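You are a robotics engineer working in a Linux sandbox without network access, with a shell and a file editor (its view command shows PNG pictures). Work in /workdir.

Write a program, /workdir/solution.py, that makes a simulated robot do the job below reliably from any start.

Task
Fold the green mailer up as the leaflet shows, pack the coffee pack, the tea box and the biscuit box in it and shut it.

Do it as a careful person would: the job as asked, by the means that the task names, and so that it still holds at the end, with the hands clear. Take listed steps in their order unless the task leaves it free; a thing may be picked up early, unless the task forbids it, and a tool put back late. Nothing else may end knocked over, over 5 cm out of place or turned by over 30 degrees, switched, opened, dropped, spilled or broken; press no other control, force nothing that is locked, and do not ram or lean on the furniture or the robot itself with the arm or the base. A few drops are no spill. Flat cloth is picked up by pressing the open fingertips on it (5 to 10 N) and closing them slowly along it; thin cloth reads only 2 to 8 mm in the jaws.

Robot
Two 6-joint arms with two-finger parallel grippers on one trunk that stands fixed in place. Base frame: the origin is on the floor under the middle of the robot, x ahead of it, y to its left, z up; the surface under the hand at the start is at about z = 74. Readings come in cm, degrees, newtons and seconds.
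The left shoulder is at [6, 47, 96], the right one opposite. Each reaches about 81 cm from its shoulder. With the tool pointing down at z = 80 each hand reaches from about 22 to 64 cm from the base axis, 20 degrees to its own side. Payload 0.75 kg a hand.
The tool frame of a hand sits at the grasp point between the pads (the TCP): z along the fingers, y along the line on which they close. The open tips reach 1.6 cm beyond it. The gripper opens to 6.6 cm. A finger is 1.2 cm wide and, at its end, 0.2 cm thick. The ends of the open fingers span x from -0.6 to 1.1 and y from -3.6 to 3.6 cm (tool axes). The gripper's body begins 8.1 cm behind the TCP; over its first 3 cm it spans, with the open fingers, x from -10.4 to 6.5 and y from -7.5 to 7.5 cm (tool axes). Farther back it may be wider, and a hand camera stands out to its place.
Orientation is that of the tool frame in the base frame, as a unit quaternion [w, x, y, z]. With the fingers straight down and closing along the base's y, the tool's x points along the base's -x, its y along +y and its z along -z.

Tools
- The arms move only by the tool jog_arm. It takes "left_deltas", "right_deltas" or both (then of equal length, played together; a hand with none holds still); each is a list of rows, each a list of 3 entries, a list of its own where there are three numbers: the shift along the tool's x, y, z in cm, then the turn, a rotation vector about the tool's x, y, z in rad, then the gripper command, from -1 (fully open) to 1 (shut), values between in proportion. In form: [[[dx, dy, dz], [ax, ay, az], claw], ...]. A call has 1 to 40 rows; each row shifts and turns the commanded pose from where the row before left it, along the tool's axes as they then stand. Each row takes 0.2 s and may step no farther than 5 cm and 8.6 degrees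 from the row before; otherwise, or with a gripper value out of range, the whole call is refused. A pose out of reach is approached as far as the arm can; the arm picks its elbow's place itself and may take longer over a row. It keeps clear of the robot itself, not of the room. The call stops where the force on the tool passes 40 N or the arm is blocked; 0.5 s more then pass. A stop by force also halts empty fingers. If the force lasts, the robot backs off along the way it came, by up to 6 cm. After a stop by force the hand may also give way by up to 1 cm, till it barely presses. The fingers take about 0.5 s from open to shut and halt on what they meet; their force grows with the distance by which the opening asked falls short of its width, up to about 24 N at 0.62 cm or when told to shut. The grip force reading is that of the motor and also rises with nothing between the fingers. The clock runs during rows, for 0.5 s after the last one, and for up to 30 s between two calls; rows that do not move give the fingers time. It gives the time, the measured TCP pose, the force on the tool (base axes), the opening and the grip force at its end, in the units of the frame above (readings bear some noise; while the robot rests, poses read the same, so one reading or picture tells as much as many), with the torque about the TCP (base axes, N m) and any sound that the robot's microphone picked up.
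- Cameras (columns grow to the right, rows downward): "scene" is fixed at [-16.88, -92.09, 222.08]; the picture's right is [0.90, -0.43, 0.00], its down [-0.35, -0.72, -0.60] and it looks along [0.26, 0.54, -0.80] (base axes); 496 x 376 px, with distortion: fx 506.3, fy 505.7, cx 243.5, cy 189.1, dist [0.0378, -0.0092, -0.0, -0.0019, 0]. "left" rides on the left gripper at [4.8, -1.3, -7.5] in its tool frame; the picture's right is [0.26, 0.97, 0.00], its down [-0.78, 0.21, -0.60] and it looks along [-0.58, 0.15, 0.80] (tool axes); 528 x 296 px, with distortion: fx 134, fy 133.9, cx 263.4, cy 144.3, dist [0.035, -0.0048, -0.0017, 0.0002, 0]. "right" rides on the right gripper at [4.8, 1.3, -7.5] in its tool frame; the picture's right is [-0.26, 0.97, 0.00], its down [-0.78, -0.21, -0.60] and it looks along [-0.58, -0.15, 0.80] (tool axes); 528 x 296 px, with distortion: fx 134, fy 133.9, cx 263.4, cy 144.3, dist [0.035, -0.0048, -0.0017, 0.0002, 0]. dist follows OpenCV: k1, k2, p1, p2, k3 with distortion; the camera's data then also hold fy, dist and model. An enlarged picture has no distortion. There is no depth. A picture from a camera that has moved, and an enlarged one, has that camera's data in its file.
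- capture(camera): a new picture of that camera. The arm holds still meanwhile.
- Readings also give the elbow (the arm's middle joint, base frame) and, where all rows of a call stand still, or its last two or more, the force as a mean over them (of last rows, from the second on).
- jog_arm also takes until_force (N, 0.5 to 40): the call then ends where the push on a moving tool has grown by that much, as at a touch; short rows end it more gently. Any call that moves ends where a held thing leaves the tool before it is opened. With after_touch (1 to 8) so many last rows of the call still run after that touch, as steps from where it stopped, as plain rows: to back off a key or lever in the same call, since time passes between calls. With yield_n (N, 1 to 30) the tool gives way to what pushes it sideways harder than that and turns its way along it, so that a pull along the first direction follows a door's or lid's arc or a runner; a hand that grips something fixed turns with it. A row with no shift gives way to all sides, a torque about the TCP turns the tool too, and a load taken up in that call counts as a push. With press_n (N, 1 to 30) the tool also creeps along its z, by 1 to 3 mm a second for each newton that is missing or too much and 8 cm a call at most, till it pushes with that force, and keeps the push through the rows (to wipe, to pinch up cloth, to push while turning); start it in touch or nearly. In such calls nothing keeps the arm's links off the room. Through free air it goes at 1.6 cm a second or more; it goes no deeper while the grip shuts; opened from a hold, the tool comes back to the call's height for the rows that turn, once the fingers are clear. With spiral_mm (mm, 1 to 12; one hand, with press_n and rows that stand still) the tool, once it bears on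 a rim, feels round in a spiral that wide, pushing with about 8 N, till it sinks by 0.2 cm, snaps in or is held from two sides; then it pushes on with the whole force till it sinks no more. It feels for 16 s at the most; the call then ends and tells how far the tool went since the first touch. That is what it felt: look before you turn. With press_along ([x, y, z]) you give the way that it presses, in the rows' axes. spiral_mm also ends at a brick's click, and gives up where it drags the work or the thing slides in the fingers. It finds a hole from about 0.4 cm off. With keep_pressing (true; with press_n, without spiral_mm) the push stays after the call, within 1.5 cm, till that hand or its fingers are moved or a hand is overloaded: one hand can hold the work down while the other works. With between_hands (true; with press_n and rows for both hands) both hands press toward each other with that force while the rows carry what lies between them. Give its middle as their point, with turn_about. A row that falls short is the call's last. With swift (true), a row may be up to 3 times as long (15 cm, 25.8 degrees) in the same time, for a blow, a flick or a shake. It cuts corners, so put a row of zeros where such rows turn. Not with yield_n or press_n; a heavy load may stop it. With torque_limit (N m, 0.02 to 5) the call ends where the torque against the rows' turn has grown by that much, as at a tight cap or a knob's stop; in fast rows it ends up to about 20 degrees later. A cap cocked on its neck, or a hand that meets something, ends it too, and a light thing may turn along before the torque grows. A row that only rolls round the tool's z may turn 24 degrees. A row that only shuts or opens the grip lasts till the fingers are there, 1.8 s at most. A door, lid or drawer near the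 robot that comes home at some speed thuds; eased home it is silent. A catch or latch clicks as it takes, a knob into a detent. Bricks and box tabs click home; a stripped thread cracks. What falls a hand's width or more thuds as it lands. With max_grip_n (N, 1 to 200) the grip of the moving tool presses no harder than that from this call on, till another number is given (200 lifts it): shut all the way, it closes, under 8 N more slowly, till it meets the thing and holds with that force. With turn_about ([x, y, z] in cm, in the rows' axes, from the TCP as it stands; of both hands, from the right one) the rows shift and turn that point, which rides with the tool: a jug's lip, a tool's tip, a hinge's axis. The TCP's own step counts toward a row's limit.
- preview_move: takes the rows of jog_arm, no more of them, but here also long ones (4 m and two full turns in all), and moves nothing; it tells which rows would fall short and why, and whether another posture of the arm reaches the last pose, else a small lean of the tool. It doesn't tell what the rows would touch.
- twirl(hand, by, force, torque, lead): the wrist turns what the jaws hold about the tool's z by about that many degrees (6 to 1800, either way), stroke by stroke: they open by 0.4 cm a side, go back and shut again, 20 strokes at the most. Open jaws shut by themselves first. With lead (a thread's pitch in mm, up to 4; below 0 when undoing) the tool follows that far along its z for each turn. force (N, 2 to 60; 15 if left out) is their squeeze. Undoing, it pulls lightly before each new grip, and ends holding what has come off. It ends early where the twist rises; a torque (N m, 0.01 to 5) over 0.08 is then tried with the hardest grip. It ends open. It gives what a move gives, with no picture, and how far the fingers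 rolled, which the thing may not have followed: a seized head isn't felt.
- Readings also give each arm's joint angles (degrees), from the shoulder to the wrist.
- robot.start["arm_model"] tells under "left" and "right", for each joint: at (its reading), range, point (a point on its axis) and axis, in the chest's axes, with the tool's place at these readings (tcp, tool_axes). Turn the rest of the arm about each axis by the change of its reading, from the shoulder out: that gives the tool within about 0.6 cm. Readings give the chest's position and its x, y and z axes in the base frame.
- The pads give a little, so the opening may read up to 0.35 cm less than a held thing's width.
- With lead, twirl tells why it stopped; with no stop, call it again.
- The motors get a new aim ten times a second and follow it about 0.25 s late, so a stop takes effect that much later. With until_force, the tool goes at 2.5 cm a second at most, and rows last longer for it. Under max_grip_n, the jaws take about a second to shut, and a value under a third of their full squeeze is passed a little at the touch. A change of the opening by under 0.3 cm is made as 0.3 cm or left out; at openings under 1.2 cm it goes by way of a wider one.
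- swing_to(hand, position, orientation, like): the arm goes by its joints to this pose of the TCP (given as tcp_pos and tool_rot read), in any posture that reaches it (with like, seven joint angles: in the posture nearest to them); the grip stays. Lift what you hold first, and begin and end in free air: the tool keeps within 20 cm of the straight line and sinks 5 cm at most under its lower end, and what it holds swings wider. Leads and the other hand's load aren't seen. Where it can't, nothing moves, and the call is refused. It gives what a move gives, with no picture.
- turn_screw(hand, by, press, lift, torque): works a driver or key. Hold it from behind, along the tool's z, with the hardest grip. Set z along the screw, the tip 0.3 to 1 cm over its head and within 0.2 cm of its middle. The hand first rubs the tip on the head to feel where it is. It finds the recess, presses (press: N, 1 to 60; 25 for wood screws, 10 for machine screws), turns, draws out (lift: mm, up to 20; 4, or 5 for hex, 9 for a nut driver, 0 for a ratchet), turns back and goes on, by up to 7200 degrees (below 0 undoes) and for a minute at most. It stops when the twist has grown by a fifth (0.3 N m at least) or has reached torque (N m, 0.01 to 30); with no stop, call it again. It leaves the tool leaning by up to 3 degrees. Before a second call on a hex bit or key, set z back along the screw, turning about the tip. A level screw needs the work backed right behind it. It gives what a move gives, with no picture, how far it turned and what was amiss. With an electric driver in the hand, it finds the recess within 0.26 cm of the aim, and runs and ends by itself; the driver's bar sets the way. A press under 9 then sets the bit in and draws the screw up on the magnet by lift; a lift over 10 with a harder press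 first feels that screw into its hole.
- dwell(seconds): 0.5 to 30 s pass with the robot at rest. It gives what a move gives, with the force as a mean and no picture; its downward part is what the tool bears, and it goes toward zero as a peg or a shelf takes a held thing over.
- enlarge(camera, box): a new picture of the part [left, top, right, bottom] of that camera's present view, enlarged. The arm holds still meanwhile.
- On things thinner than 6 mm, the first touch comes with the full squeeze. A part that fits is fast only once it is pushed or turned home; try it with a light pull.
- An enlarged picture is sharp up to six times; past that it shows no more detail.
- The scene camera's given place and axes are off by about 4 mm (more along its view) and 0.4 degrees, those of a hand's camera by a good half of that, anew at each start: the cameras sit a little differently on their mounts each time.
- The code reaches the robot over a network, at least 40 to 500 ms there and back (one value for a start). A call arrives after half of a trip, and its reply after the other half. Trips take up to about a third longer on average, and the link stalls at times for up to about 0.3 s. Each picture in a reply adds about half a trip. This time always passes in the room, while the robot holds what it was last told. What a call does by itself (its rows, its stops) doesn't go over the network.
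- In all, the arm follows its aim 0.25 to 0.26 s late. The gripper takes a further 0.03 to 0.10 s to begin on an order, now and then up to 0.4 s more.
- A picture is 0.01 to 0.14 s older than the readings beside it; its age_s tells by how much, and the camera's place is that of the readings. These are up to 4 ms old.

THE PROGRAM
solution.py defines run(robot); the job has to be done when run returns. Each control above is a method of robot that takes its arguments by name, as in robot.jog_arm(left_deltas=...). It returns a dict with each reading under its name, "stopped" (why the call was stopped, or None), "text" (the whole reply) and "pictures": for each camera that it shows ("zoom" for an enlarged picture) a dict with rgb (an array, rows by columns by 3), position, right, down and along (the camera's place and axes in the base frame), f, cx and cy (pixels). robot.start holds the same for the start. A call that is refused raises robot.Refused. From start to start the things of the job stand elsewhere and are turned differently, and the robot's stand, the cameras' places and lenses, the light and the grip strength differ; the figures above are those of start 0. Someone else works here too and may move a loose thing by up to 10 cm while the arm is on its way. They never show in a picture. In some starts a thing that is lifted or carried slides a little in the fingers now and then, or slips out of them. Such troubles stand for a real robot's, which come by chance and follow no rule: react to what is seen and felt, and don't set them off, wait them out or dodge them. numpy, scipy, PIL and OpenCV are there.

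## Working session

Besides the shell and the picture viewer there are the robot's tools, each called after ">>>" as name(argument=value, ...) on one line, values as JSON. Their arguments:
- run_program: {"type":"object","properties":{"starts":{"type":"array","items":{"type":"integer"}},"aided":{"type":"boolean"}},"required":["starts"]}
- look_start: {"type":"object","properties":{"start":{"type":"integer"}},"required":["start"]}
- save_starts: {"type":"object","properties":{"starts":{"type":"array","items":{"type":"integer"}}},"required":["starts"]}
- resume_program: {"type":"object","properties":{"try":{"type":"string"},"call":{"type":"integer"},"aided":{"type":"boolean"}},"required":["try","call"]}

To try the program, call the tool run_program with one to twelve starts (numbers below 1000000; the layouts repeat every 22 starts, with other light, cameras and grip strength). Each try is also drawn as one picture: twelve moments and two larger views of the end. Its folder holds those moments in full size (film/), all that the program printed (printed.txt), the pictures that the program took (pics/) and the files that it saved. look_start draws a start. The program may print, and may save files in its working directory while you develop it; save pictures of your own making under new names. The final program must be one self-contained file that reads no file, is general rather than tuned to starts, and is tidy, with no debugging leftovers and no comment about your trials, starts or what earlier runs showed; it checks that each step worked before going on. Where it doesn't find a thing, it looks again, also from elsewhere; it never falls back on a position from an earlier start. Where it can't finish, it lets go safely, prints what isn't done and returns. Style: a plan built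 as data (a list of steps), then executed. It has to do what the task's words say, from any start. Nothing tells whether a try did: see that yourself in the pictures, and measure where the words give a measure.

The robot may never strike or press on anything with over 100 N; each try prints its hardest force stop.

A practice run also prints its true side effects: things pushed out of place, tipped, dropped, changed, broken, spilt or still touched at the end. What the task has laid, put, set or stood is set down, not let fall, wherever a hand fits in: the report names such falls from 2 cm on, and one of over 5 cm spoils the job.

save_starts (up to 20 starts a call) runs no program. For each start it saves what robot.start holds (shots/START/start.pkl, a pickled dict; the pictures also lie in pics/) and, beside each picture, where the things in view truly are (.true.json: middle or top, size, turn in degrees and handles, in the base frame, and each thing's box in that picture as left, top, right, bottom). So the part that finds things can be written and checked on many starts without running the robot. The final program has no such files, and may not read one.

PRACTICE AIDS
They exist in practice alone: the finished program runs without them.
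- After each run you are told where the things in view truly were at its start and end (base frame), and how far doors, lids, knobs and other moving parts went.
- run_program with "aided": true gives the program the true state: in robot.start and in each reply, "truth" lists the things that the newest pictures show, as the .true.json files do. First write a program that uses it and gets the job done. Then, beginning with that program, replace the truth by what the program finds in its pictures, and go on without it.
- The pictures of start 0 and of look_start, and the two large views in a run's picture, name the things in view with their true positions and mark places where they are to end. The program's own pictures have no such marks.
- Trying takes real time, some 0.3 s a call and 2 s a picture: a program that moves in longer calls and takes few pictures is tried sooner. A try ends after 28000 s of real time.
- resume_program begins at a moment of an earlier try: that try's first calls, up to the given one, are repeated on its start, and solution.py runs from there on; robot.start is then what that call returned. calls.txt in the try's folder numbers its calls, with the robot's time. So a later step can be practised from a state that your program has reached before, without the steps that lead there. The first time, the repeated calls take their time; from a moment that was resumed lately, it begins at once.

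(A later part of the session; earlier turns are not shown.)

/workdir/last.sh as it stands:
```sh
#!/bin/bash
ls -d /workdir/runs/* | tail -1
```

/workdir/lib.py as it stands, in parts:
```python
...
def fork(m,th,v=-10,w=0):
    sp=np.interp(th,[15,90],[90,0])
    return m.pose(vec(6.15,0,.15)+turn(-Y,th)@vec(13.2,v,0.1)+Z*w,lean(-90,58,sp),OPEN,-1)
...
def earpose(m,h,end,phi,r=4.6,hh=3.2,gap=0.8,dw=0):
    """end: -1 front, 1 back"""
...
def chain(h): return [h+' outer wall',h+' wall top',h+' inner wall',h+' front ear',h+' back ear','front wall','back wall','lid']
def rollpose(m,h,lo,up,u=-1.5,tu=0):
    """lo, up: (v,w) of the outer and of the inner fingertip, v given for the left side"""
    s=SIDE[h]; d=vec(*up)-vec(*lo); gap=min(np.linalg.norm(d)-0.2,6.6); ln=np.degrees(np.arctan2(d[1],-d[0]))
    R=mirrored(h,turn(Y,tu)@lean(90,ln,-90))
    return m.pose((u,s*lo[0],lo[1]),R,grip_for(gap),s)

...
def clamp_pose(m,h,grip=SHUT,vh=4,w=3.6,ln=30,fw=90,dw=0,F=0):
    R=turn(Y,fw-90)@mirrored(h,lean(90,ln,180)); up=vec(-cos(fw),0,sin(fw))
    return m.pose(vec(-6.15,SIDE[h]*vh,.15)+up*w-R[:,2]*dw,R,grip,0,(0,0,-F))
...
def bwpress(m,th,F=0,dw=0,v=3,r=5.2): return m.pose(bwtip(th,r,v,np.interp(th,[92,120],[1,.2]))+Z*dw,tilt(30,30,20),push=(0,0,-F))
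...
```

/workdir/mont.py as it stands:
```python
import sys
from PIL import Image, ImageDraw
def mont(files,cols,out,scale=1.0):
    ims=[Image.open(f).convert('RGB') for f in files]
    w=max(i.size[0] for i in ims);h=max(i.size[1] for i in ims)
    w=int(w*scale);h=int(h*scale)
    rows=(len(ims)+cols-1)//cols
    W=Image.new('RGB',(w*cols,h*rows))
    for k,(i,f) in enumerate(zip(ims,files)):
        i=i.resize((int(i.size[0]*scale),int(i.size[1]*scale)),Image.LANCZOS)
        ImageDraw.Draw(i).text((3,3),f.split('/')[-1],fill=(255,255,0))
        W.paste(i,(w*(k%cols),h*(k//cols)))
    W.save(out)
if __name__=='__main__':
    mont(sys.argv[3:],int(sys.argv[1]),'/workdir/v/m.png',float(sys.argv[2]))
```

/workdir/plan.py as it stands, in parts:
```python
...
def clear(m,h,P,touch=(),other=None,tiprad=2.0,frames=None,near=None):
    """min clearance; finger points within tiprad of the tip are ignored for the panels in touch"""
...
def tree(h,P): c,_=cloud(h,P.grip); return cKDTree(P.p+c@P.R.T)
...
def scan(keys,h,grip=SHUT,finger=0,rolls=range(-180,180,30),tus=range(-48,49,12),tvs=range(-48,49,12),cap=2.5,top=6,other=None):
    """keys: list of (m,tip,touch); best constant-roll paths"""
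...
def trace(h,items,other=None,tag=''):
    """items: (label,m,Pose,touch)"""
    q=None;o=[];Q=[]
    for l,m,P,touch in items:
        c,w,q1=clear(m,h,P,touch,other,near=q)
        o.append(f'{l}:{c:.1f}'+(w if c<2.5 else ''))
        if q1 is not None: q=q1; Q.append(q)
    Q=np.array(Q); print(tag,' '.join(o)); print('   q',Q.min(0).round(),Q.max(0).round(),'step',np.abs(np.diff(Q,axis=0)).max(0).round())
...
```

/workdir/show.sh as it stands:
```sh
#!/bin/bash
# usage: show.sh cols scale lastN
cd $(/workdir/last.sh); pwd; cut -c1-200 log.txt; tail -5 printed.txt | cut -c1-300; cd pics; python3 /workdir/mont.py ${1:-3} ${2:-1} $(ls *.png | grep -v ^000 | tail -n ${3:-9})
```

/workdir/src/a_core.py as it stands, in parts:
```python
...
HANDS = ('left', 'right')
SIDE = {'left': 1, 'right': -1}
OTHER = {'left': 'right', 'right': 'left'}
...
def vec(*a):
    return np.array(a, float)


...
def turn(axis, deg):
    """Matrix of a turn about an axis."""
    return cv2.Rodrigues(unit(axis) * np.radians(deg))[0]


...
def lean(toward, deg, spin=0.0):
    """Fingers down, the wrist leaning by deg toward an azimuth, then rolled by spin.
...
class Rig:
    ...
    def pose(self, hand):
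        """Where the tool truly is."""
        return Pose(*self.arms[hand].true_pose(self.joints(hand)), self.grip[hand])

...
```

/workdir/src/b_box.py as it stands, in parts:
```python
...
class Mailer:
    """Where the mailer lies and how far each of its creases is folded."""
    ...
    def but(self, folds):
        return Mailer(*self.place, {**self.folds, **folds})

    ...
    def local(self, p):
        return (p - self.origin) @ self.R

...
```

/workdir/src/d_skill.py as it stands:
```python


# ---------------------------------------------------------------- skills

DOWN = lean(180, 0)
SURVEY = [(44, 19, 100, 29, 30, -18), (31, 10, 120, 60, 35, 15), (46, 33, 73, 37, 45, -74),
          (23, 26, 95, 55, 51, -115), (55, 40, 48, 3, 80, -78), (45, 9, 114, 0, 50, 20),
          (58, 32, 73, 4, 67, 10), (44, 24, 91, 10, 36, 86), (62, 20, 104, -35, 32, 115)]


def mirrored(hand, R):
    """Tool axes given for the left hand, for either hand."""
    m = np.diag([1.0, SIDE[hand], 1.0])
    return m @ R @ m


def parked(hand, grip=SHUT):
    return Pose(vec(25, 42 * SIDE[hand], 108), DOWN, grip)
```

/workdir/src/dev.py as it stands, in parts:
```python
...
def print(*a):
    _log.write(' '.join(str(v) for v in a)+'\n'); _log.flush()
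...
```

```bash
cd /workdir; ./show.sh 3 1 6 | sed "s/'//g"
```

```text
/workdir/runs/045_start5
 #203 l tip=[-2.44  9.21  2.08] goal=[-2.6   9.65  1.6 ] F=[ 2. -5.  3.] w=1.82
8.6 gap 1.82 25.6 #204 t=471 {LOW: 89.6, LWT: 75.2, LIW: 95.3, LFE: 89.6, LBE: 89.5, FW: 89.7, BW: 85.8, LID: (-0.7)} [41.9, -2.1, 74.1] -13.0 0
 #205 l tip=[-2.36  9.68  2.15] goal=[-2.6 10.   1.6] F=[  9. -10.  -0.] w=0.84
shut gap 0.84 30.4 #206 t=473 {LOW: 89.9, LWT: 71.2, LIW: 108.9, LFE: 89.6, LBE: 89.6, FW: 88.1, BW: 86.0, LID: (-0.7)} [41.9, -2.0, 74.2] -12.0 0
  TEXT 208 [heard: click, click]
 #208 l tip=[-2.93  9.77  1.07] goal=[-2.6 10.   1.6] F=[ 6. -8. 22.] w=0.91
down gap 0.91 8.1 #209 t=477 {LOW: 89.7, LWT: 81.6, LIW: 98.8, LFE: 89.5, LBE: 89.5, FW: 88.7, BW: 87.6, LID: (-0.7)} [41.8, -1.9, 74.2] -12.0 0
 #211 l tip=[-2.31 10.22  9.95] goal=[-2.6 10.  10. ] F=[-2.  1. -4.] w=3.0
up gap 3.0 0.0 #212 t=482 {LOW: 89.6, LWT: 81.4, LIW: 97.8, LFE: 89.5, LBE: 89.5, FW: 88.8, BW: 88.2, LID: (-0.7)} [41.7, -1.7, 74.1] -11.0 0
 #214 l tip=[-1.92  9.78  7.87] goal=[-2.   9.7  8. ] F=[ 2. -1.  2.] w=0.0
 #215 l tip=[-2.18  9.84  6.44] goal=[-2.   9.7  6.7] F=[-1.  0. 15.] w=0.0
seat 10 #216 t=489 {LOW: 90.4, LWT: 86.2, LIW: 93.1, LFE: 90.0, LBE: 90.0, FW: 89.1, BW: 88.2, LID: (-0.5)} [41.7, -1.8, 74.1] -11.0 0
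 #217 l tip=[-2.15  9.87  6.42] goal=[-2.   9.7  6.7] F=[ 5. -5. 30.] w=0.0
seat 25 #218 t=491 {LOW: 90.4, LWT: 90.4, LIW: 90.0, LFE: 90.0, LBE: 90.0, FW: 89.1, BW: 88.2, LID: (-0.5)} [41.7, -1.8, 74.1] -11.0 0
seated #220 t=494 {LOW: 89.6, LWT: 89.5, LIW: 89.8, LFE: 89.5, LBE: 89.5, FW: 89.5, BW: (88.2), LID: -0.5} [41.7, -1.8, 74.1] -11.0 0
MARK left call 220
free #225 t=507 {LBE: (89.5), RBE: (83.8), LFE: (89.5), RFE: (94.1), FW: (89.5), BW: (88.2), LID: (-0.5)} [41.7, -1.8, 74.1] -11.0 0
 #228 l tip=[-5.92  4.29  3.63] goal=[-6.15  4.    3.75] F=[-7.  5.  1.] w=0.19
    r  M=[41.7, -1.6] 12 LFE=90 FW=90 LIW=90 LWT=90 LOW=90 LBE=90 BW=88
    place [41.92 -1.9  11.73]
 #234 r tip=[ -0.04 -24.75  -0.03] goal=[  0.   -24.32   0.05] F=[ 2. -3. 10.] w=3.27
 #235 r tip=[  0.01 -23.63  -0.06] goal=[  0.   -23.52   0.05] F=[-5. -7.  9.] w=3.34
 #236 r tip=[ -0.38 -21.69   4.08] goal=[ -0.   -21.98   4.37] F=[ 1. -3. -4.] w=3.34
bite #237 t=531 {ROW: 13.6, RWT: 11.1, RIW: 10.3, RFE: 94.1, RBE: 83.8, FW: 89.8, BW: (88.4), LID: (-0.4)} [41.7, -1.5, 74.1] 13.0 0
up #239 t=535 {ROW: 90.5, RWT: 7.8, RIW: -1.2, RFE: 94.1, RBE: 91.2, FW: 91.2, BW: (88.4), LID: (-0.4)} [41.8, -1.4, 74.4] 13.0 2
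  STOP 240 stopped in row 9 (right hand): the force on the tool passed its limit at 40 N (the reading
.py", line 694, in run
    try: main(Dev(robot))
         ~~~~^^^^^^^^^^^^
  File "solution.py", line 918, in main
    sweep(x,m,h); x.mark(swept,m=m.place)
    ~~~~~^^^^^^^
  File "solution.py", line 844, in sweep
    x.move({h:[P(*p) for p in [(6.2,8.8,-2.5),(5.2,6.4,-2.5),(5.5,5.0,-2.5)]]},step=1.2,rest=1); look(x,over,C,h)
    ~~~~~~^^^^^^^^^^^^^^^^^^^^^^^^^^^^^^^^^^^^^^^^^^^^^^^^^^^^^^^^^^^^^^^^^^^^^^^^^^^^^^^^^^^^^
  File "solution.py", line 269, in move
    self.play({h: t[1:] + t[-1:] * rest for h, t in tracks.items()})
    ~~~~~~~~~^^^^^^^^^^^^^^^^^^^^^^^^^^^^^^^^^^^^^^^^^^^^^^^^^^^^^^^
  File "solution.py", line 323, in play
    raise Trouble(fan arm was stopped: {stopped})
<run_path>.Trouble: an arm was stopped: stopped in row 9 (right hand): the force on the tool passed its limit at 40 N (the readings are from after the stop); the commanded pose is now the measured one
```

```bash
cd /workdir && cat > t1.py <<'E'
exec(open('plan.py').read())
# lid-back with the fork while the left hand presses
m0=Mailer(30.7,-2.4,0,{'right back ear':-40,'left back ear':-40})
def lidhold(m,bw,lid,yaw=12,ln=58,g=0.2,d=6.9,v=-10):
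    tip=vec(6.15,0,.15)+turn(-Y,bw)@vec(6.3,0,0)+turn(-Y,bw+lid)@vec(d,v,.2)
    return m.pose(tip,lean(-90+yaw,ln,0),g,1)
print(fork(m0,134).R[:,1], m0.local(fork(m0,134).p))
for yaw in (0,12,20):
  it=[]
  for bw,lid in ((134,0),(145,-20),(150,-38),(158,-52),(160,-60)):
    m=m0.but({'back wall':bw,'lid':lid,'right wing':-yaw}); L=bwpress(m,min(bw,150)); 
    r=clear(m,'right',lidhold(m,bw,lid,yaw),['right wing','lid'],tree('left',L)); l=clear(m,'left',L,['back wall'])
    print(yaw,bw,lid,'R %.1f %s'%r[:2],r[2].round() if r[2] is not None else None,'L %.1f %s'%l[:2])
# push on the back wall
for x0 in (31,):
  keys=[(Mailer(xx,-2,0,{'back wall':bw,'lid':-20,'right back ear':-40,'left back ear':-40}),(5.6,7,2.5),['back wall']) for xx,bw in ((31,96),(43,96))]
  scan(keys,'left',tus=range(-48,1,8),tvs=range(0,49,12),top=5)
E
python3 t1.py
```

```text
[-1. -0. -0.] [ -6.49 -11.25  10.59]
0 134 0 R 2.4 fing+-FLAP [ 36.  19. 136. -72. -47.  28.] L 1.2 fing+-LID
0 145 -20 R 2.3 fing+-FLAP [ 35.  20. 136. -72. -47.  28.] L 1.3 fing+-LID
0 150 -38 R 2.3 fing+-FLAP [ 34.  20. 134. -74. -47.  30.] L 1.2 fing+-LID
0 158 -52 R 2.4 fing+-FLAP [ 34.  21. 133. -74. -47.  29.] L 1.7 fing+-LID
0 160 -60 R 2.4 fing+-FLAP [ 33.  22. 132. -75. -47.  30.] L 1.6 fing+-LID
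12 134 0 R 2.7 fing+-FLAP [ 33.  23. 128. -90. -53.  35.] L 1.2 fing+-LID
12 145 -20 R 2.6 fing+-FLAP [ 33.  23. 128. -90. -53.  35.] L 1.3 fing+-LID
12 150 -38 R 2.4 fing+-FLAP [  32.   23.  126.   88.   53. -143.] L 1.2 fing+-LID
12 158 -52 R 2.4 fing+-FLAP [  31.   25.  126.   89.   53. -144.] L 1.7 fing+-LID
12 160 -60 R 2.5 fing+-FLAP [  31.   25.  124.   88.   53. -143.] L 1.6 fing+-LID
20 134 0 R 2.8 fing+-FLAP [  32.   25.  123.   81.   57. -142.] L 1.2 fing+-LID
20 145 -20 R 2.7 fing+-FLAP [  32.   26.  122.   81.   57. -142.] L 1.3 fing+-LID
20 150 -38 R 2.5 fing+-FLAP [  31.   26.  120.   79.   58. -140.] L 1.2 fing+-LID
20 158 -52 R 2.5 fing+-FLAP [  31.   27.  120.   79.   58. -141.] L 1.7 fing+-LID
20 160 -60 R 2.5 fing+-FLAP [  30.   28.  119.   79.   58. -140.] L 1.6 fing+-LID
38.2 roll -90 (-48, 12)1.1fing+-LID (-48, 12)1.1fing+-LID
38.6 roll 90 (-48, 0)1.1fing--LID (-48, 0)1.1fing--LID
45.7 roll 0 (-48, 12)1.0fing--LID (-48, 12)1.0fing--LID
55.5 roll -120 (-48, 12)0.8fing+-LID (-48, 24)0.9fing+-LID
56.5 roll 120 (-48, 12)0.8wrist-plate (-48, 12)0.8fing--LID
```

```bash
cd /workdir && cat > t1.py <<'E'
exec(open('plan.py').read())
E4={f'{k} {n}':90 for k in HANDS for n in ('back ear','front ear')}
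keys=[(Mailer(xx,-2,0,{'back wall':bw,'lid':-15,'right back ear':-40,'left back ear':-40}),(5.0,7,2.5),['back wall','lid']) for xx,bw in ((29,96),(43,96))]
scan(keys,'left',tus=range(-40,1,8),tvs=range(12,49,12),top=5)
for lid in (-12,-22):
  print('lid',lid)
  for h in ('left',):
    s=SIDE[h]; m=Mailer(42,-2,-12*s,{'back wall':90,'lid':lid,'front wall':90,h+' wing':5,**E4})
    O=tree(OTHER[h],clamp_pose(m,OTHER[h])); C=chain(h)[:5]
    for tu in (0,-10):
        R=mirrored(h,turn(Y,tu)@lean(90,22,-90)); P=lambda v,w,u=0:m.pose((u,s*v,w),R,0,s)
        trace(h,[(i,m,P(*p),C) for i,p in enumerate([(23.5,0.1,0),(19.5,4.4,0),(16,7,-1),(12,9.3,-1.5),(8.5,10,-2),(6.2,8.8,-2.5),(5.2,6.4,-2.5),(5.5,5.0,-2.5),(12,11,-2.5),(15,14,-2.5)])],O,f'sweep {tu}')
    for tu in (-12,-20):
        Q=lambda lo,up:rollpose(m,h,lo,up,u=-2.6,tu=tu)
        trace(h,[(i,m,Q(*k),C) for i,k in enumerate([((18,12),(14,17.5)),((18,5),(14,10.5)),((16,3.5),(12,9)),((10.7,3.5),(6.7,9)),((10.7,3.5),(5.8,6.6)),((10.7,3.3),(5.6,4.6)),((10.7,2.6),(5.9,2.9)),((10.7,1.9),(6.8,1.9)),((10.7,1.6),(8.6,1.6)),((11.6,1.6),(8.4,1.6)),((11.6,10),(8.4,10))])],O,f'roll {tu}')
    m=m.but({h+' front ear':0})
    trace(h,[('a',m.but({h+' back ear':-40}),earpose(m,h,1,-65,dw=4),())]+[(p,m.but({h+' back ear':max(-40,p+5)}),earpose(m,h,1,p),[h+' back ear']) for p in (-65,-48,-30,-10,10,30,60,90,120,140,158)],O,'ear')
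E
python3 t1.py
```

```text
37.3 roll -60 (-40, 12)0.9rail-plate (-40, 12)1.4fing+-LW
41.5 roll 120 (-40, 12)0.8rail-plate (-40, 12)1.4fing--LW
44.7 roll 90 (-40, 24)0.9rail-plate (-40, 12)1.2fing--LBE
45.4 roll -90 (-40, 12)0.8rail-plate (-40, 12)1.2fing+-LW
46.9 roll -120 (-32, 12)0.8rail-LID (-40, 12)1.2fing+-LW
lid -12
sweep 0 0:5.4 1:4.1 2:2.9 3:2.7 4:0.3d405-FLAP 5:-0.0d405-FLAP 6:-0.1d405-LID 7:-0.1d405-LID 8:3.4 9:6.5
   q [25. 28. 73. 22. 47. -7.] [46. 44. 90. 30. 61. 22.] step [ 6. 11.  8.  3.  5.  9.]
sweep -10 0:5.6 1:4.9 2:3.7 3:3.7 4:2.7 5:2.6 6:1.8d405-LW 7:1.4d405-LW 8:4.9 9:7.9
   q [ 26.  22.  83.  18.  33. -17.] [ 48.  39. 100.  36.  47.  22.] step [ 7. 12.  8.  6.  5. 12.]
roll -12 0:8.8 1:5.2 2:3.5 3:2.1d405-LW 4:1.4d405-LW 5:1.3fing--FW 6:0.8fing--FW 7:0.4fing--FW 8:0.2fing--FW 9:0.2fing--FW 10:3.5
   q [ 22.  24.  80. -10.  31. -58.] [ 51.  43. 108.  85.  57.  46.] step [ 8. 10.  9. 41. 15. 43.]
roll -20 0:8.5 1:4.9 2:3.2 3:2.8 4:1.4fing--FW 5:0.7fing--FW 6:0.0fing--FW 7:-0.1fing--FW 8:-0.1fing--FW 9:-0.1fing--FW 10:5.2
   q [ 22.  22.  88. -22.  21. -73.] [ 54.  41. 113.  95.  51.  57.] step [ 9. 10.  8. 63. 22. 66.]
ear a:2.5 -65:1.1rail-leaflet -48:2.0joint -30:2.1rail-table -10:2.0rail-table 10:2.1rail-table 30:2.4rail-table 60:2.6 90:2.4rail-table 120:1.7cam-LFE 140:1.4cam-FW 158:1.5cam-FW
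   q [ 20.  45.  65.  75.  30. -77.] [ 37.  61.  97. 108.  53. -46.] step [ 4.  6.  7.  9.  5. 10.]
lid -22
sweep 0 0:5.4 1:4.9 2:2.6 3:3.2 4:2.9 5:2.3d405-LW 6:1.2d405-LW 7:0.6d405-LW 8:4.8 9:7.6
   q [25. 28. 73. 22. 47. -7.] [46. 44. 90. 30. 61. 22.] step [ 6. 11.  8.  3.  5.  9.]
sweep -10 0:5.6 1:5.0 2:4.3 3:5.2 4:5.3 5:4.1 6:2.5fing+-FW 7:1.8fing+-FW 8:6.3 9:7.9
   q [ 26.  22.  83.  18.  33. -17.] [ 48.  39. 100.  36.  47.  22.] step [ 7. 12.  8.  6.  5. 12.]
roll -12 0:8.8 1:5.2 2:3.5 3:3.1 4:2.0fing--FW 5:1.3fing--FW 6:0.8fing--FW 7:0.4fing--FW 8:0.2fing--FW 9:0.2fing--FW 10:5.4
   q [ 22.  24.  80. -10.  31. -58.] [ 51.  43. 108.  85.  57.  46.] step [ 8. 10.  9. 41. 15. 43.]
roll -20 0:8.5 1:4.9 2:3.2 3:2.8 4:1.4fing--FW 5:0.7fing--FW 6:0.0fing--FW 7:-0.1fing--FW 8:-0.1fing--FW 9:-0.1fing--FW 10:5.2
   q [ 22.  22.  88. -22.  21. -73.] [ 54.  41. 113.  95.  51.  57.] step [ 9. 10.  8. 63. 22. 66.]
ear a:2.5 -65:1.1rail-leaflet -48:2.0joint -30:2.1rail-table -10:2.0rail-table 10:2.1rail-table 30:2.4rail-table 60:2.6 90:2.4rail-table 120:1.7cam-LFE 140:1.4cam-FW 158:1.5cam-FW
   q [ 20.  45.  65.  75.  30. -77.] [ 37.  61.  97. 108.  53. -46.] step [ 4.  6.  7.  9.  5. 10.]
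```

```bash
cd /workdir && ls && cat mk.sh show.sh && cat src/a_core.py
```

```text
__pycache__
e.py
e_bw.py
env.py
fr3.py
last.sh
lib.py
mk.sh
mont.py
o1.txt
o2.txt
old
pics
plan.py
runs
shots
show.sh
solution.py
src
start0
t1.py
t2.py
v
viz.py
#!/bin/bash
cd /workdir; cat src/a_core.py src/b_box.py src/c_see.py src/d_skill.py src/dev.py "$@" > solution.py; python3 -m py_compile solution.py
#!/bin/bash
# usage: show.sh cols scale lastN
cd $(/workdir/last.sh); pwd; cut -c1-200 log.txt; tail -5 printed.txt | cut -c1-300; cd pics; python3 /workdir/mont.py ${1:-3} ${2:-1} $(ls *.png | grep -v ^000 | tail -n ${3:-9})
"""Folds a roll-end mailer from its flat blank, packs three goods in it and shuts it.

Lengths are in cm and angles in degrees. The box frame has its origin on the table under the
middle of the mailer's floor: u runs toward the lid, v to the left, w up.
"""
import re
from collections import namedtuple

import cv2
import numpy as np
from scipy.ndimage import map_coordinates
from scipy.optimize import least_squares
from scipy.spatial import ConvexHull
from scipy.spatial.transform import Rotation

TABLE = 74.0
HANDS = ('left', 'right')
SIDE = {'left': 1, 'right': -1}
OTHER = {'left': 'right', 'right': 'left'}
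OPEN, SHUT = -1.0, 1.0
X, Y, Z = np.eye(3)


class Trouble(Exception):
    """A step did not go as planned."""


# ---------------------------------------------------------------- geometry

def vec(*a):
    return np.array(a, float)


def unit(v):
    return np.asarray(v, float) / np.linalg.norm(v)


def cos(deg):
    return np.cos(np.radians(deg))


def sin(deg):
    return np.sin(np.radians(deg))


def turn(axis, deg):
    """Matrix of a turn about an axis."""
    return cv2.Rodrigues(unit(axis) * np.radians(deg))[0]


def turn_by(degs):
    """Matrix of a rotation vector given in degrees."""
    return cv2.Rodrigues(np.radians(np.asarray(degs, float)))[0]


def rotvec(R):
    return Rotation.from_matrix(R).as_rotvec()


def lean(toward, deg, spin=0.0):
    """Fingers down, the wrist leaning by deg toward an azimuth, then rolled by spin.

    With no spin the jaws close level and the hand's camera is on the lower side."""
    d = vec(cos(toward), sin(toward), 0)
    z = -d * sin(deg) - Z * cos(deg)
    x = d * cos(deg) - Z * sin(deg)
    return np.column_stack([x, np.cross(z, x), z]) @ turn(Z, spin)


# push is the force, in newtons and base axes, that the fingertips are to exert on what they touch.
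Pose = namedtuple('Pose', 'p R grip push', defaults=[np.zeros(3)])


def jaw_gap(grip):
    return 3.3 * (1 - grip)


def fingertip(grip=SHUT, finger=0):
    return vec(0.2, finger * (jaw_gap(grip) / 2 + 0.1), 1.6)


def grip_for(gap):
    return float(np.clip(1 - gap / 3.3, OPEN, SHUT))


# ---------------------------------------------------------------- arms

class Arm:
    """Kinematics of one arm, with the errors that part its true pose from its readings."""

    UPPER, FORE, HAND, CRANK = 30.59, 30.0, 20.0, 11.31
    LOW = vec(-170, -100, 5, -170, -100, -172)
    HIGH = vec(170, 68, 172, 170, 122, 172)
    TOOL = np.array([[0, 0, 1.0], [0, 1, 0], [-1, 0, 0]])
    GIVE = vec(0.38, 0.2, 0.2, 0.45, 0.3, 0.8)  # degrees for one N m
    # Spread of the errors: joint zeros, stand's tilt, stand's place, camera's turn, camera's place.
    SPREAD = vec(1, 1.2, 1.2, 3, 2.5, 2.5, .3, .3, .3, .3, .15, .25, .25, .25, .22, .15, .25)

    def __init__(self, name):
        self.name = name
        self.mirror = np.diag([1.0, -SIDE[name], 1.0])
        self.shoulder = vec(6, 47 * SIDE[name], 96)
        self.errors = np.zeros(17)
        self.lag = Lag()

    def links(self, q):
        """Elbow, wrist, tool place and tool axes for joint angles."""
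        rise, dip = 90 - q[1] - self.CRANK, q[1] + q[2] - 90
        out = vec(cos(q[0]), sin(q[0]), 0)
        elbow = self.UPPER * (out * cos(rise) + Z * sin(rise))
        wrist = elbow + self.FORE * (out * cos(dip) - Z * sin(dip))
        R = turn(Z, q[0]) @ turn(Y, dip) @ turn(X, q[3]) @ turn(Y, q[4]) @ turn(X, q[5]) @ self.TOOL
        m, s = self.mirror, self.shoulder
        return s + m @ elbow, s + m @ wrist, s + m @ (wrist + self.HAND * R[:, 2]), m @ R @ m

    def read_pose(self, q):
        return self.links(q)[2:]

    def true_pose(self, q, errors=None):
        e = self.errors if errors is None else errors
        p, R = self.read_pose(q + e[:6])
        tilt = turn_by([e[6], e[7], 0])
        return self.shoulder + tilt @ (p - self.shoulder) + e[8:11], tilt @ R

    def joints_for(self, p, R, near=None):
        """The readings at which the tool truly has this pose; None if there are none."""
        e, m = self.errors, self.mirror
        tilt = turn_by([e[6], e[7], 0]).T
        R = m @ tilt @ R @ m
        d = m @ tilt @ (p - e[8:11] - self.shoulder) - self.HAND * R[:, 2]
        reach, far = np.hypot(d[0], d[1]), np.linalg.norm(d)
        if far > self.UPPER + self.FORE - 0.1:
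            return None
        swing = np.degrees(np.arctan2(d[1], d[0]))
        rise = np.degrees(np.arctan2(d[2], reach)
                          + np.arccos((self.UPPER ** 2 + far ** 2 - self.FORE ** 2) / (2 * self.UPPER * far)))
        dip = np.degrees(np.arctan2(self.UPPER * sin(rise) - d[2], reach - self.UPPER * cos(rise)))
        M = (turn(Z, swing) @ turn(Y, dip)).T @ R @ self.TOOL.T
        a, b, c = np.degrees([np.arctan2(M[1, 0], -M[2, 0]), np.arccos(np.clip(M[0, 0], -1, 1)),
                              np.arctan2(M[0, 1], M[0, 2])])
        wrists = [vec(a, b, c), vec(a % 360 - 180, -b, c % 360 - 180)]
        if near is None:
            wrist = min(wrists, key=lambda w: abs(w[0]))
        else:
            wrists = [w + 360 * np.round((near[3:] - w) / 360) for w in wrists]
            wrist = min(wrists, key=lambda w: np.abs(w - near[3:]).sum())
        shoulder = 90 - rise - self.CRANK
        q = np.r_[swing, shoulder, dip + 90 - shoulder, wrist] - e[:6]
        return q if (q > self.LOW).all() and (q < self.HIGH).all() else None

    def strain(self, q, push):
        """How far the joints' aim must lie beyond q for the fingertips to exert a force."""
        if not push.any():
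            return np.zeros(6)
        work = [push @ (p + R @ fingertip()) for p, R in map(self.read_pose, [q, *(q + 0.01 * np.eye(6))])]
        return self.GIVE * (np.array(work[1:]) - work[0]) / np.radians(0.01) / 100

    def load(self, q):
        """Rough share of its full weight that each joint bears."""
        dip = q[1] + q[2] - 90
        hand = self.mirror @ self.links(q)[3][:, 2]
        out, across = vec(cos(q[0]), sin(q[0]), 0), vec(-sin(q[0]), cos(q[0]), 0)
        elbow = 0.75 * cos(dip) + 0.25 * hand @ out
        return vec(0, 0.55 * sin(q[1] + self.CRANK) + 0.5 * elbow, elbow,
                   hand @ across * cos(dip), hand @ out * cos(q[3]), 0)


class Lag:
    """How far each joint comes to rest off its aim, by its load and the way it last went."""

    GUESS = np.array([[0, 0, -.15, 0], [.1, .5, -.5, -.5], [0, 0, -.45, 0],
                      [0, 0, -.2, 0], [0, 0, -.2, 0], [0, 0, -.3, 0]])
    TRUST = vec(0.3, 0.15, 0.5, 0.5)

    def __init__(self):
        self.weight = np.tile(np.diag(self.TRUST), (6, 1, 1))
        self.moment = self.GUESS * self.TRUST
        self.gain = self.GUESS.copy()

    @staticmethod
    def terms(load, way):
        return np.column_stack([np.ones(6), load, way, way * load])

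    def expect(self, load, way):
        return (self.terms(load, way) * self.gain).sum(1)

    def learn(self, load, way, found):
        t = self.terms(load, way)
        self.weight += t[:, :, None] * t[:, None, :]
        self.moment += t * found[:, None]
        self.gain = np.linalg.solve(self.weight, self.moment[:, :, None])[:, :, 0]


class Rig:
    """Moves the hands along true paths, making up for the arms' errors and friction."""

    ROWS = 40

    def __init__(self, robot):
        self.robot = robot
        self.arms = {h: Arm(h) for h in HANDS}
        self.now = robot.start
        self.aim, self.goal, self.push, self.way, self.turned_at = {}, {}, {}, {}, {}
        self.grip = {h: OPEN for h in HANDS}
        for h in HANDS:
            self.adopt(h)

    def call(self, name, **args):
        reply = getattr(self.robot, name)(**args)
        if 'left_joint angles' in reply:
            self.now = reply
        return reply

    def joints(self, hand):
        return np.delete(np.array(self.now[hand + '_joint angles'], float), 2)

    def pose(self, hand):
        """Where the tool truly is."""
        return Pose(*self.arms[hand].true_pose(self.joints(hand)), self.grip[hand])

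    def target(self, hand):
        """Where the tool was last sent."""
        return Pose(*self.arms[hand].true_pose(self.goal[hand]), self.grip[hand])

    def force(self, hand):
        return np.array(self.now[hand + '_ft_force'], float)

    def gap(self, hand):
        return self.now[hand + '_grip_width']

    def adopt(self, hand):
        """Takes the pose that is read, less its sag, as the pose that is commanded."""
        arm, q = self.arms[hand], self.joints(hand)
        self.aim[hand], self.goal[hand] = arm.read_pose(q - 0.8 * arm.lag.expect(arm.load(q), np.zeros(6))), q
        self.push[hand], self.way[hand], self.turned_at[hand] = np.zeros(3), np.zeros(6), q

    def swing(self, hand, pose):
        """Sends a hand to a pose in free air by an absolute command."""
        arm = self.arms[hand]
        q = arm.joints_for(pose.p, pose.R)
        if q is None:
            raise Trouble(f'the {hand} hand cannot reach {np.round(pose.p)}')
        p, R = arm.read_pose(q)
        reply = self.call('swing_to', hand=hand, position=p.tolist(), like=np.insert(q, 2, 0).tolist(),
                          orientation=np.roll(Rotation.from_matrix(R).as_quat(), 1).tolist())
        self.adopt(hand)
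        if reply['stopped']:
            raise Trouble(f"the {hand} arm was stopped: {reply['stopped']}")
        self.aim[hand], self.goal[hand] = (p, R), q

    def move(self, paths, step=3.0, turn_step=6.0, rest=0, by_joints=False):
        """Takes each hand through its poses, in straight lines or evenly by its joints."""
        paths = {h: [w] if isinstance(w, Pose) else list(w) for h, w in paths.items()}
        tracks = {h: [(self.goal[h], self.grip[h], self.push[h])] for h in paths}
        for i in range(max(map(len, paths.values()))):
            ends = {h: w[min(i, len(w) - 1)] for h, w in paths.items()}
            legs = {h: self.leg(h, tracks[h][-1][0], ends[h], by_joints) for h in paths}
            count = 1
            for h, leg in legs.items():
                count = max(count, np.linalg.norm(ends[h].push - tracks[h][-1][2]) / 4)
                poses = [self.arms[h].read_pose(q) for q in leg(12)]
                for (p, R), (p1, R1) in zip(poses, poses[1:]):
                    count = max(count, 12 * np.linalg.norm(p1 - p) / step,
                                12 * np.degrees(np.linalg.norm(rotvec(R.T @ R1))) / turn_step)
            count = int(np.ceil(count - 1e-3))
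            for h, leg in legs.items():
                pushes = np.linspace(tracks[h][-1][2], ends[h].push, count + 1)
                tracks[h] += [(q, ends[h].grip, push) for q, push in zip(leg(count), pushes)][1:]
        self.play({h: t[1:] + t[-1:] * rest for h, t in tracks.items()})

    def leg(self, hand, q0, end, by_joints):
        """A function that gives the joint angles at so many even steps of a leg."""
        arm = self.arms[hand]

        def solve(p, R, near):
            q = arm.joints_for(p, R, near)
            if q is None:
                raise Trouble(f'the {hand} hand cannot reach {np.round(p)}')
            return q

        def straight(count):
            p0, R0 = arm.true_pose(q0)
            spin, qs = np.degrees(rotvec(R0.T @ end.R)), [q0]
            for t in np.linspace(0, 1, count + 1)[1:]:
                qs.append(solve(p0 + (end.p - p0) * t, R0 @ turn_by(spin * t), qs[-1]))
            return qs

        if by_joints:
            return lambda count: list(np.linspace(q0, solve(end.p, end.R, None), count + 1))
        return straight

    def row(self, hand, goal, grip, push):
        """The row that takes a hand's joints on to their goal."""
        arm = self.arms[hand]
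        q = goal + arm.strain(goal, push)
        went = q - self.turned_at[hand]
        moved = np.abs(went) > 0.1
        self.way[hand] = np.where(moved, np.sign(went), self.way[hand])
        self.turned_at[hand] = q - np.clip(went, -0.1, 0.1)
        p0, R0 = self.aim[hand]
        p, R = arm.read_pose(q - arm.lag.expect(arm.load(q), self.way[hand]))
        shift, spin = R0.T @ (p - p0), rotvec(R0.T @ R)
        shift *= min(1, 4.95 / (np.linalg.norm(shift) + 1e-9))
        spin *= min(1, np.radians(8.5) / (np.linalg.norm(spin) + 1e-9))
        self.aim[hand] = p0 + R0 @ shift, R0 @ turn_by(np.degrees(spin))
        self.goal[hand], self.grip[hand], self.push[hand] = goal, grip, push
        return [shift.tolist(), spin.tolist(), float(grip)]

    def play(self, tracks):
        """Sends the tracks as rows; card that slips off a fingertip does not end them."""
        first, slips = 0, 0
        while first < len(next(iter(tracks.values()))):
            rows = {h + '_deltas': [self.row(h, *r) for r in t[first:first + self.ROWS]]
                    for h, t in tracks.items()}
            stopped = self.call('jog_arm', **rows)['stopped']
            if not stopped:
                first += self.ROWS
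                continue
            for h in tracks:
                self.adopt(h)
            row, slips = re.search(r'row (\d+)', stopped), slips + 1
            if 'left the tool' not in stopped or not row or slips > 8:
                raise Trouble(f'an arm was stopped: {stopped}')
            first += int(row[1]) - 1

    def learn(self, hand):
        """Notes how far a hand at rest in free air is off its aim."""
        arm, goal = self.arms[hand], self.goal[hand]
        load, way = arm.load(goal), self.way[hand]
        arm.lag.learn(load, way, self.joints(hand) - goal + arm.lag.expect(load, way))
```

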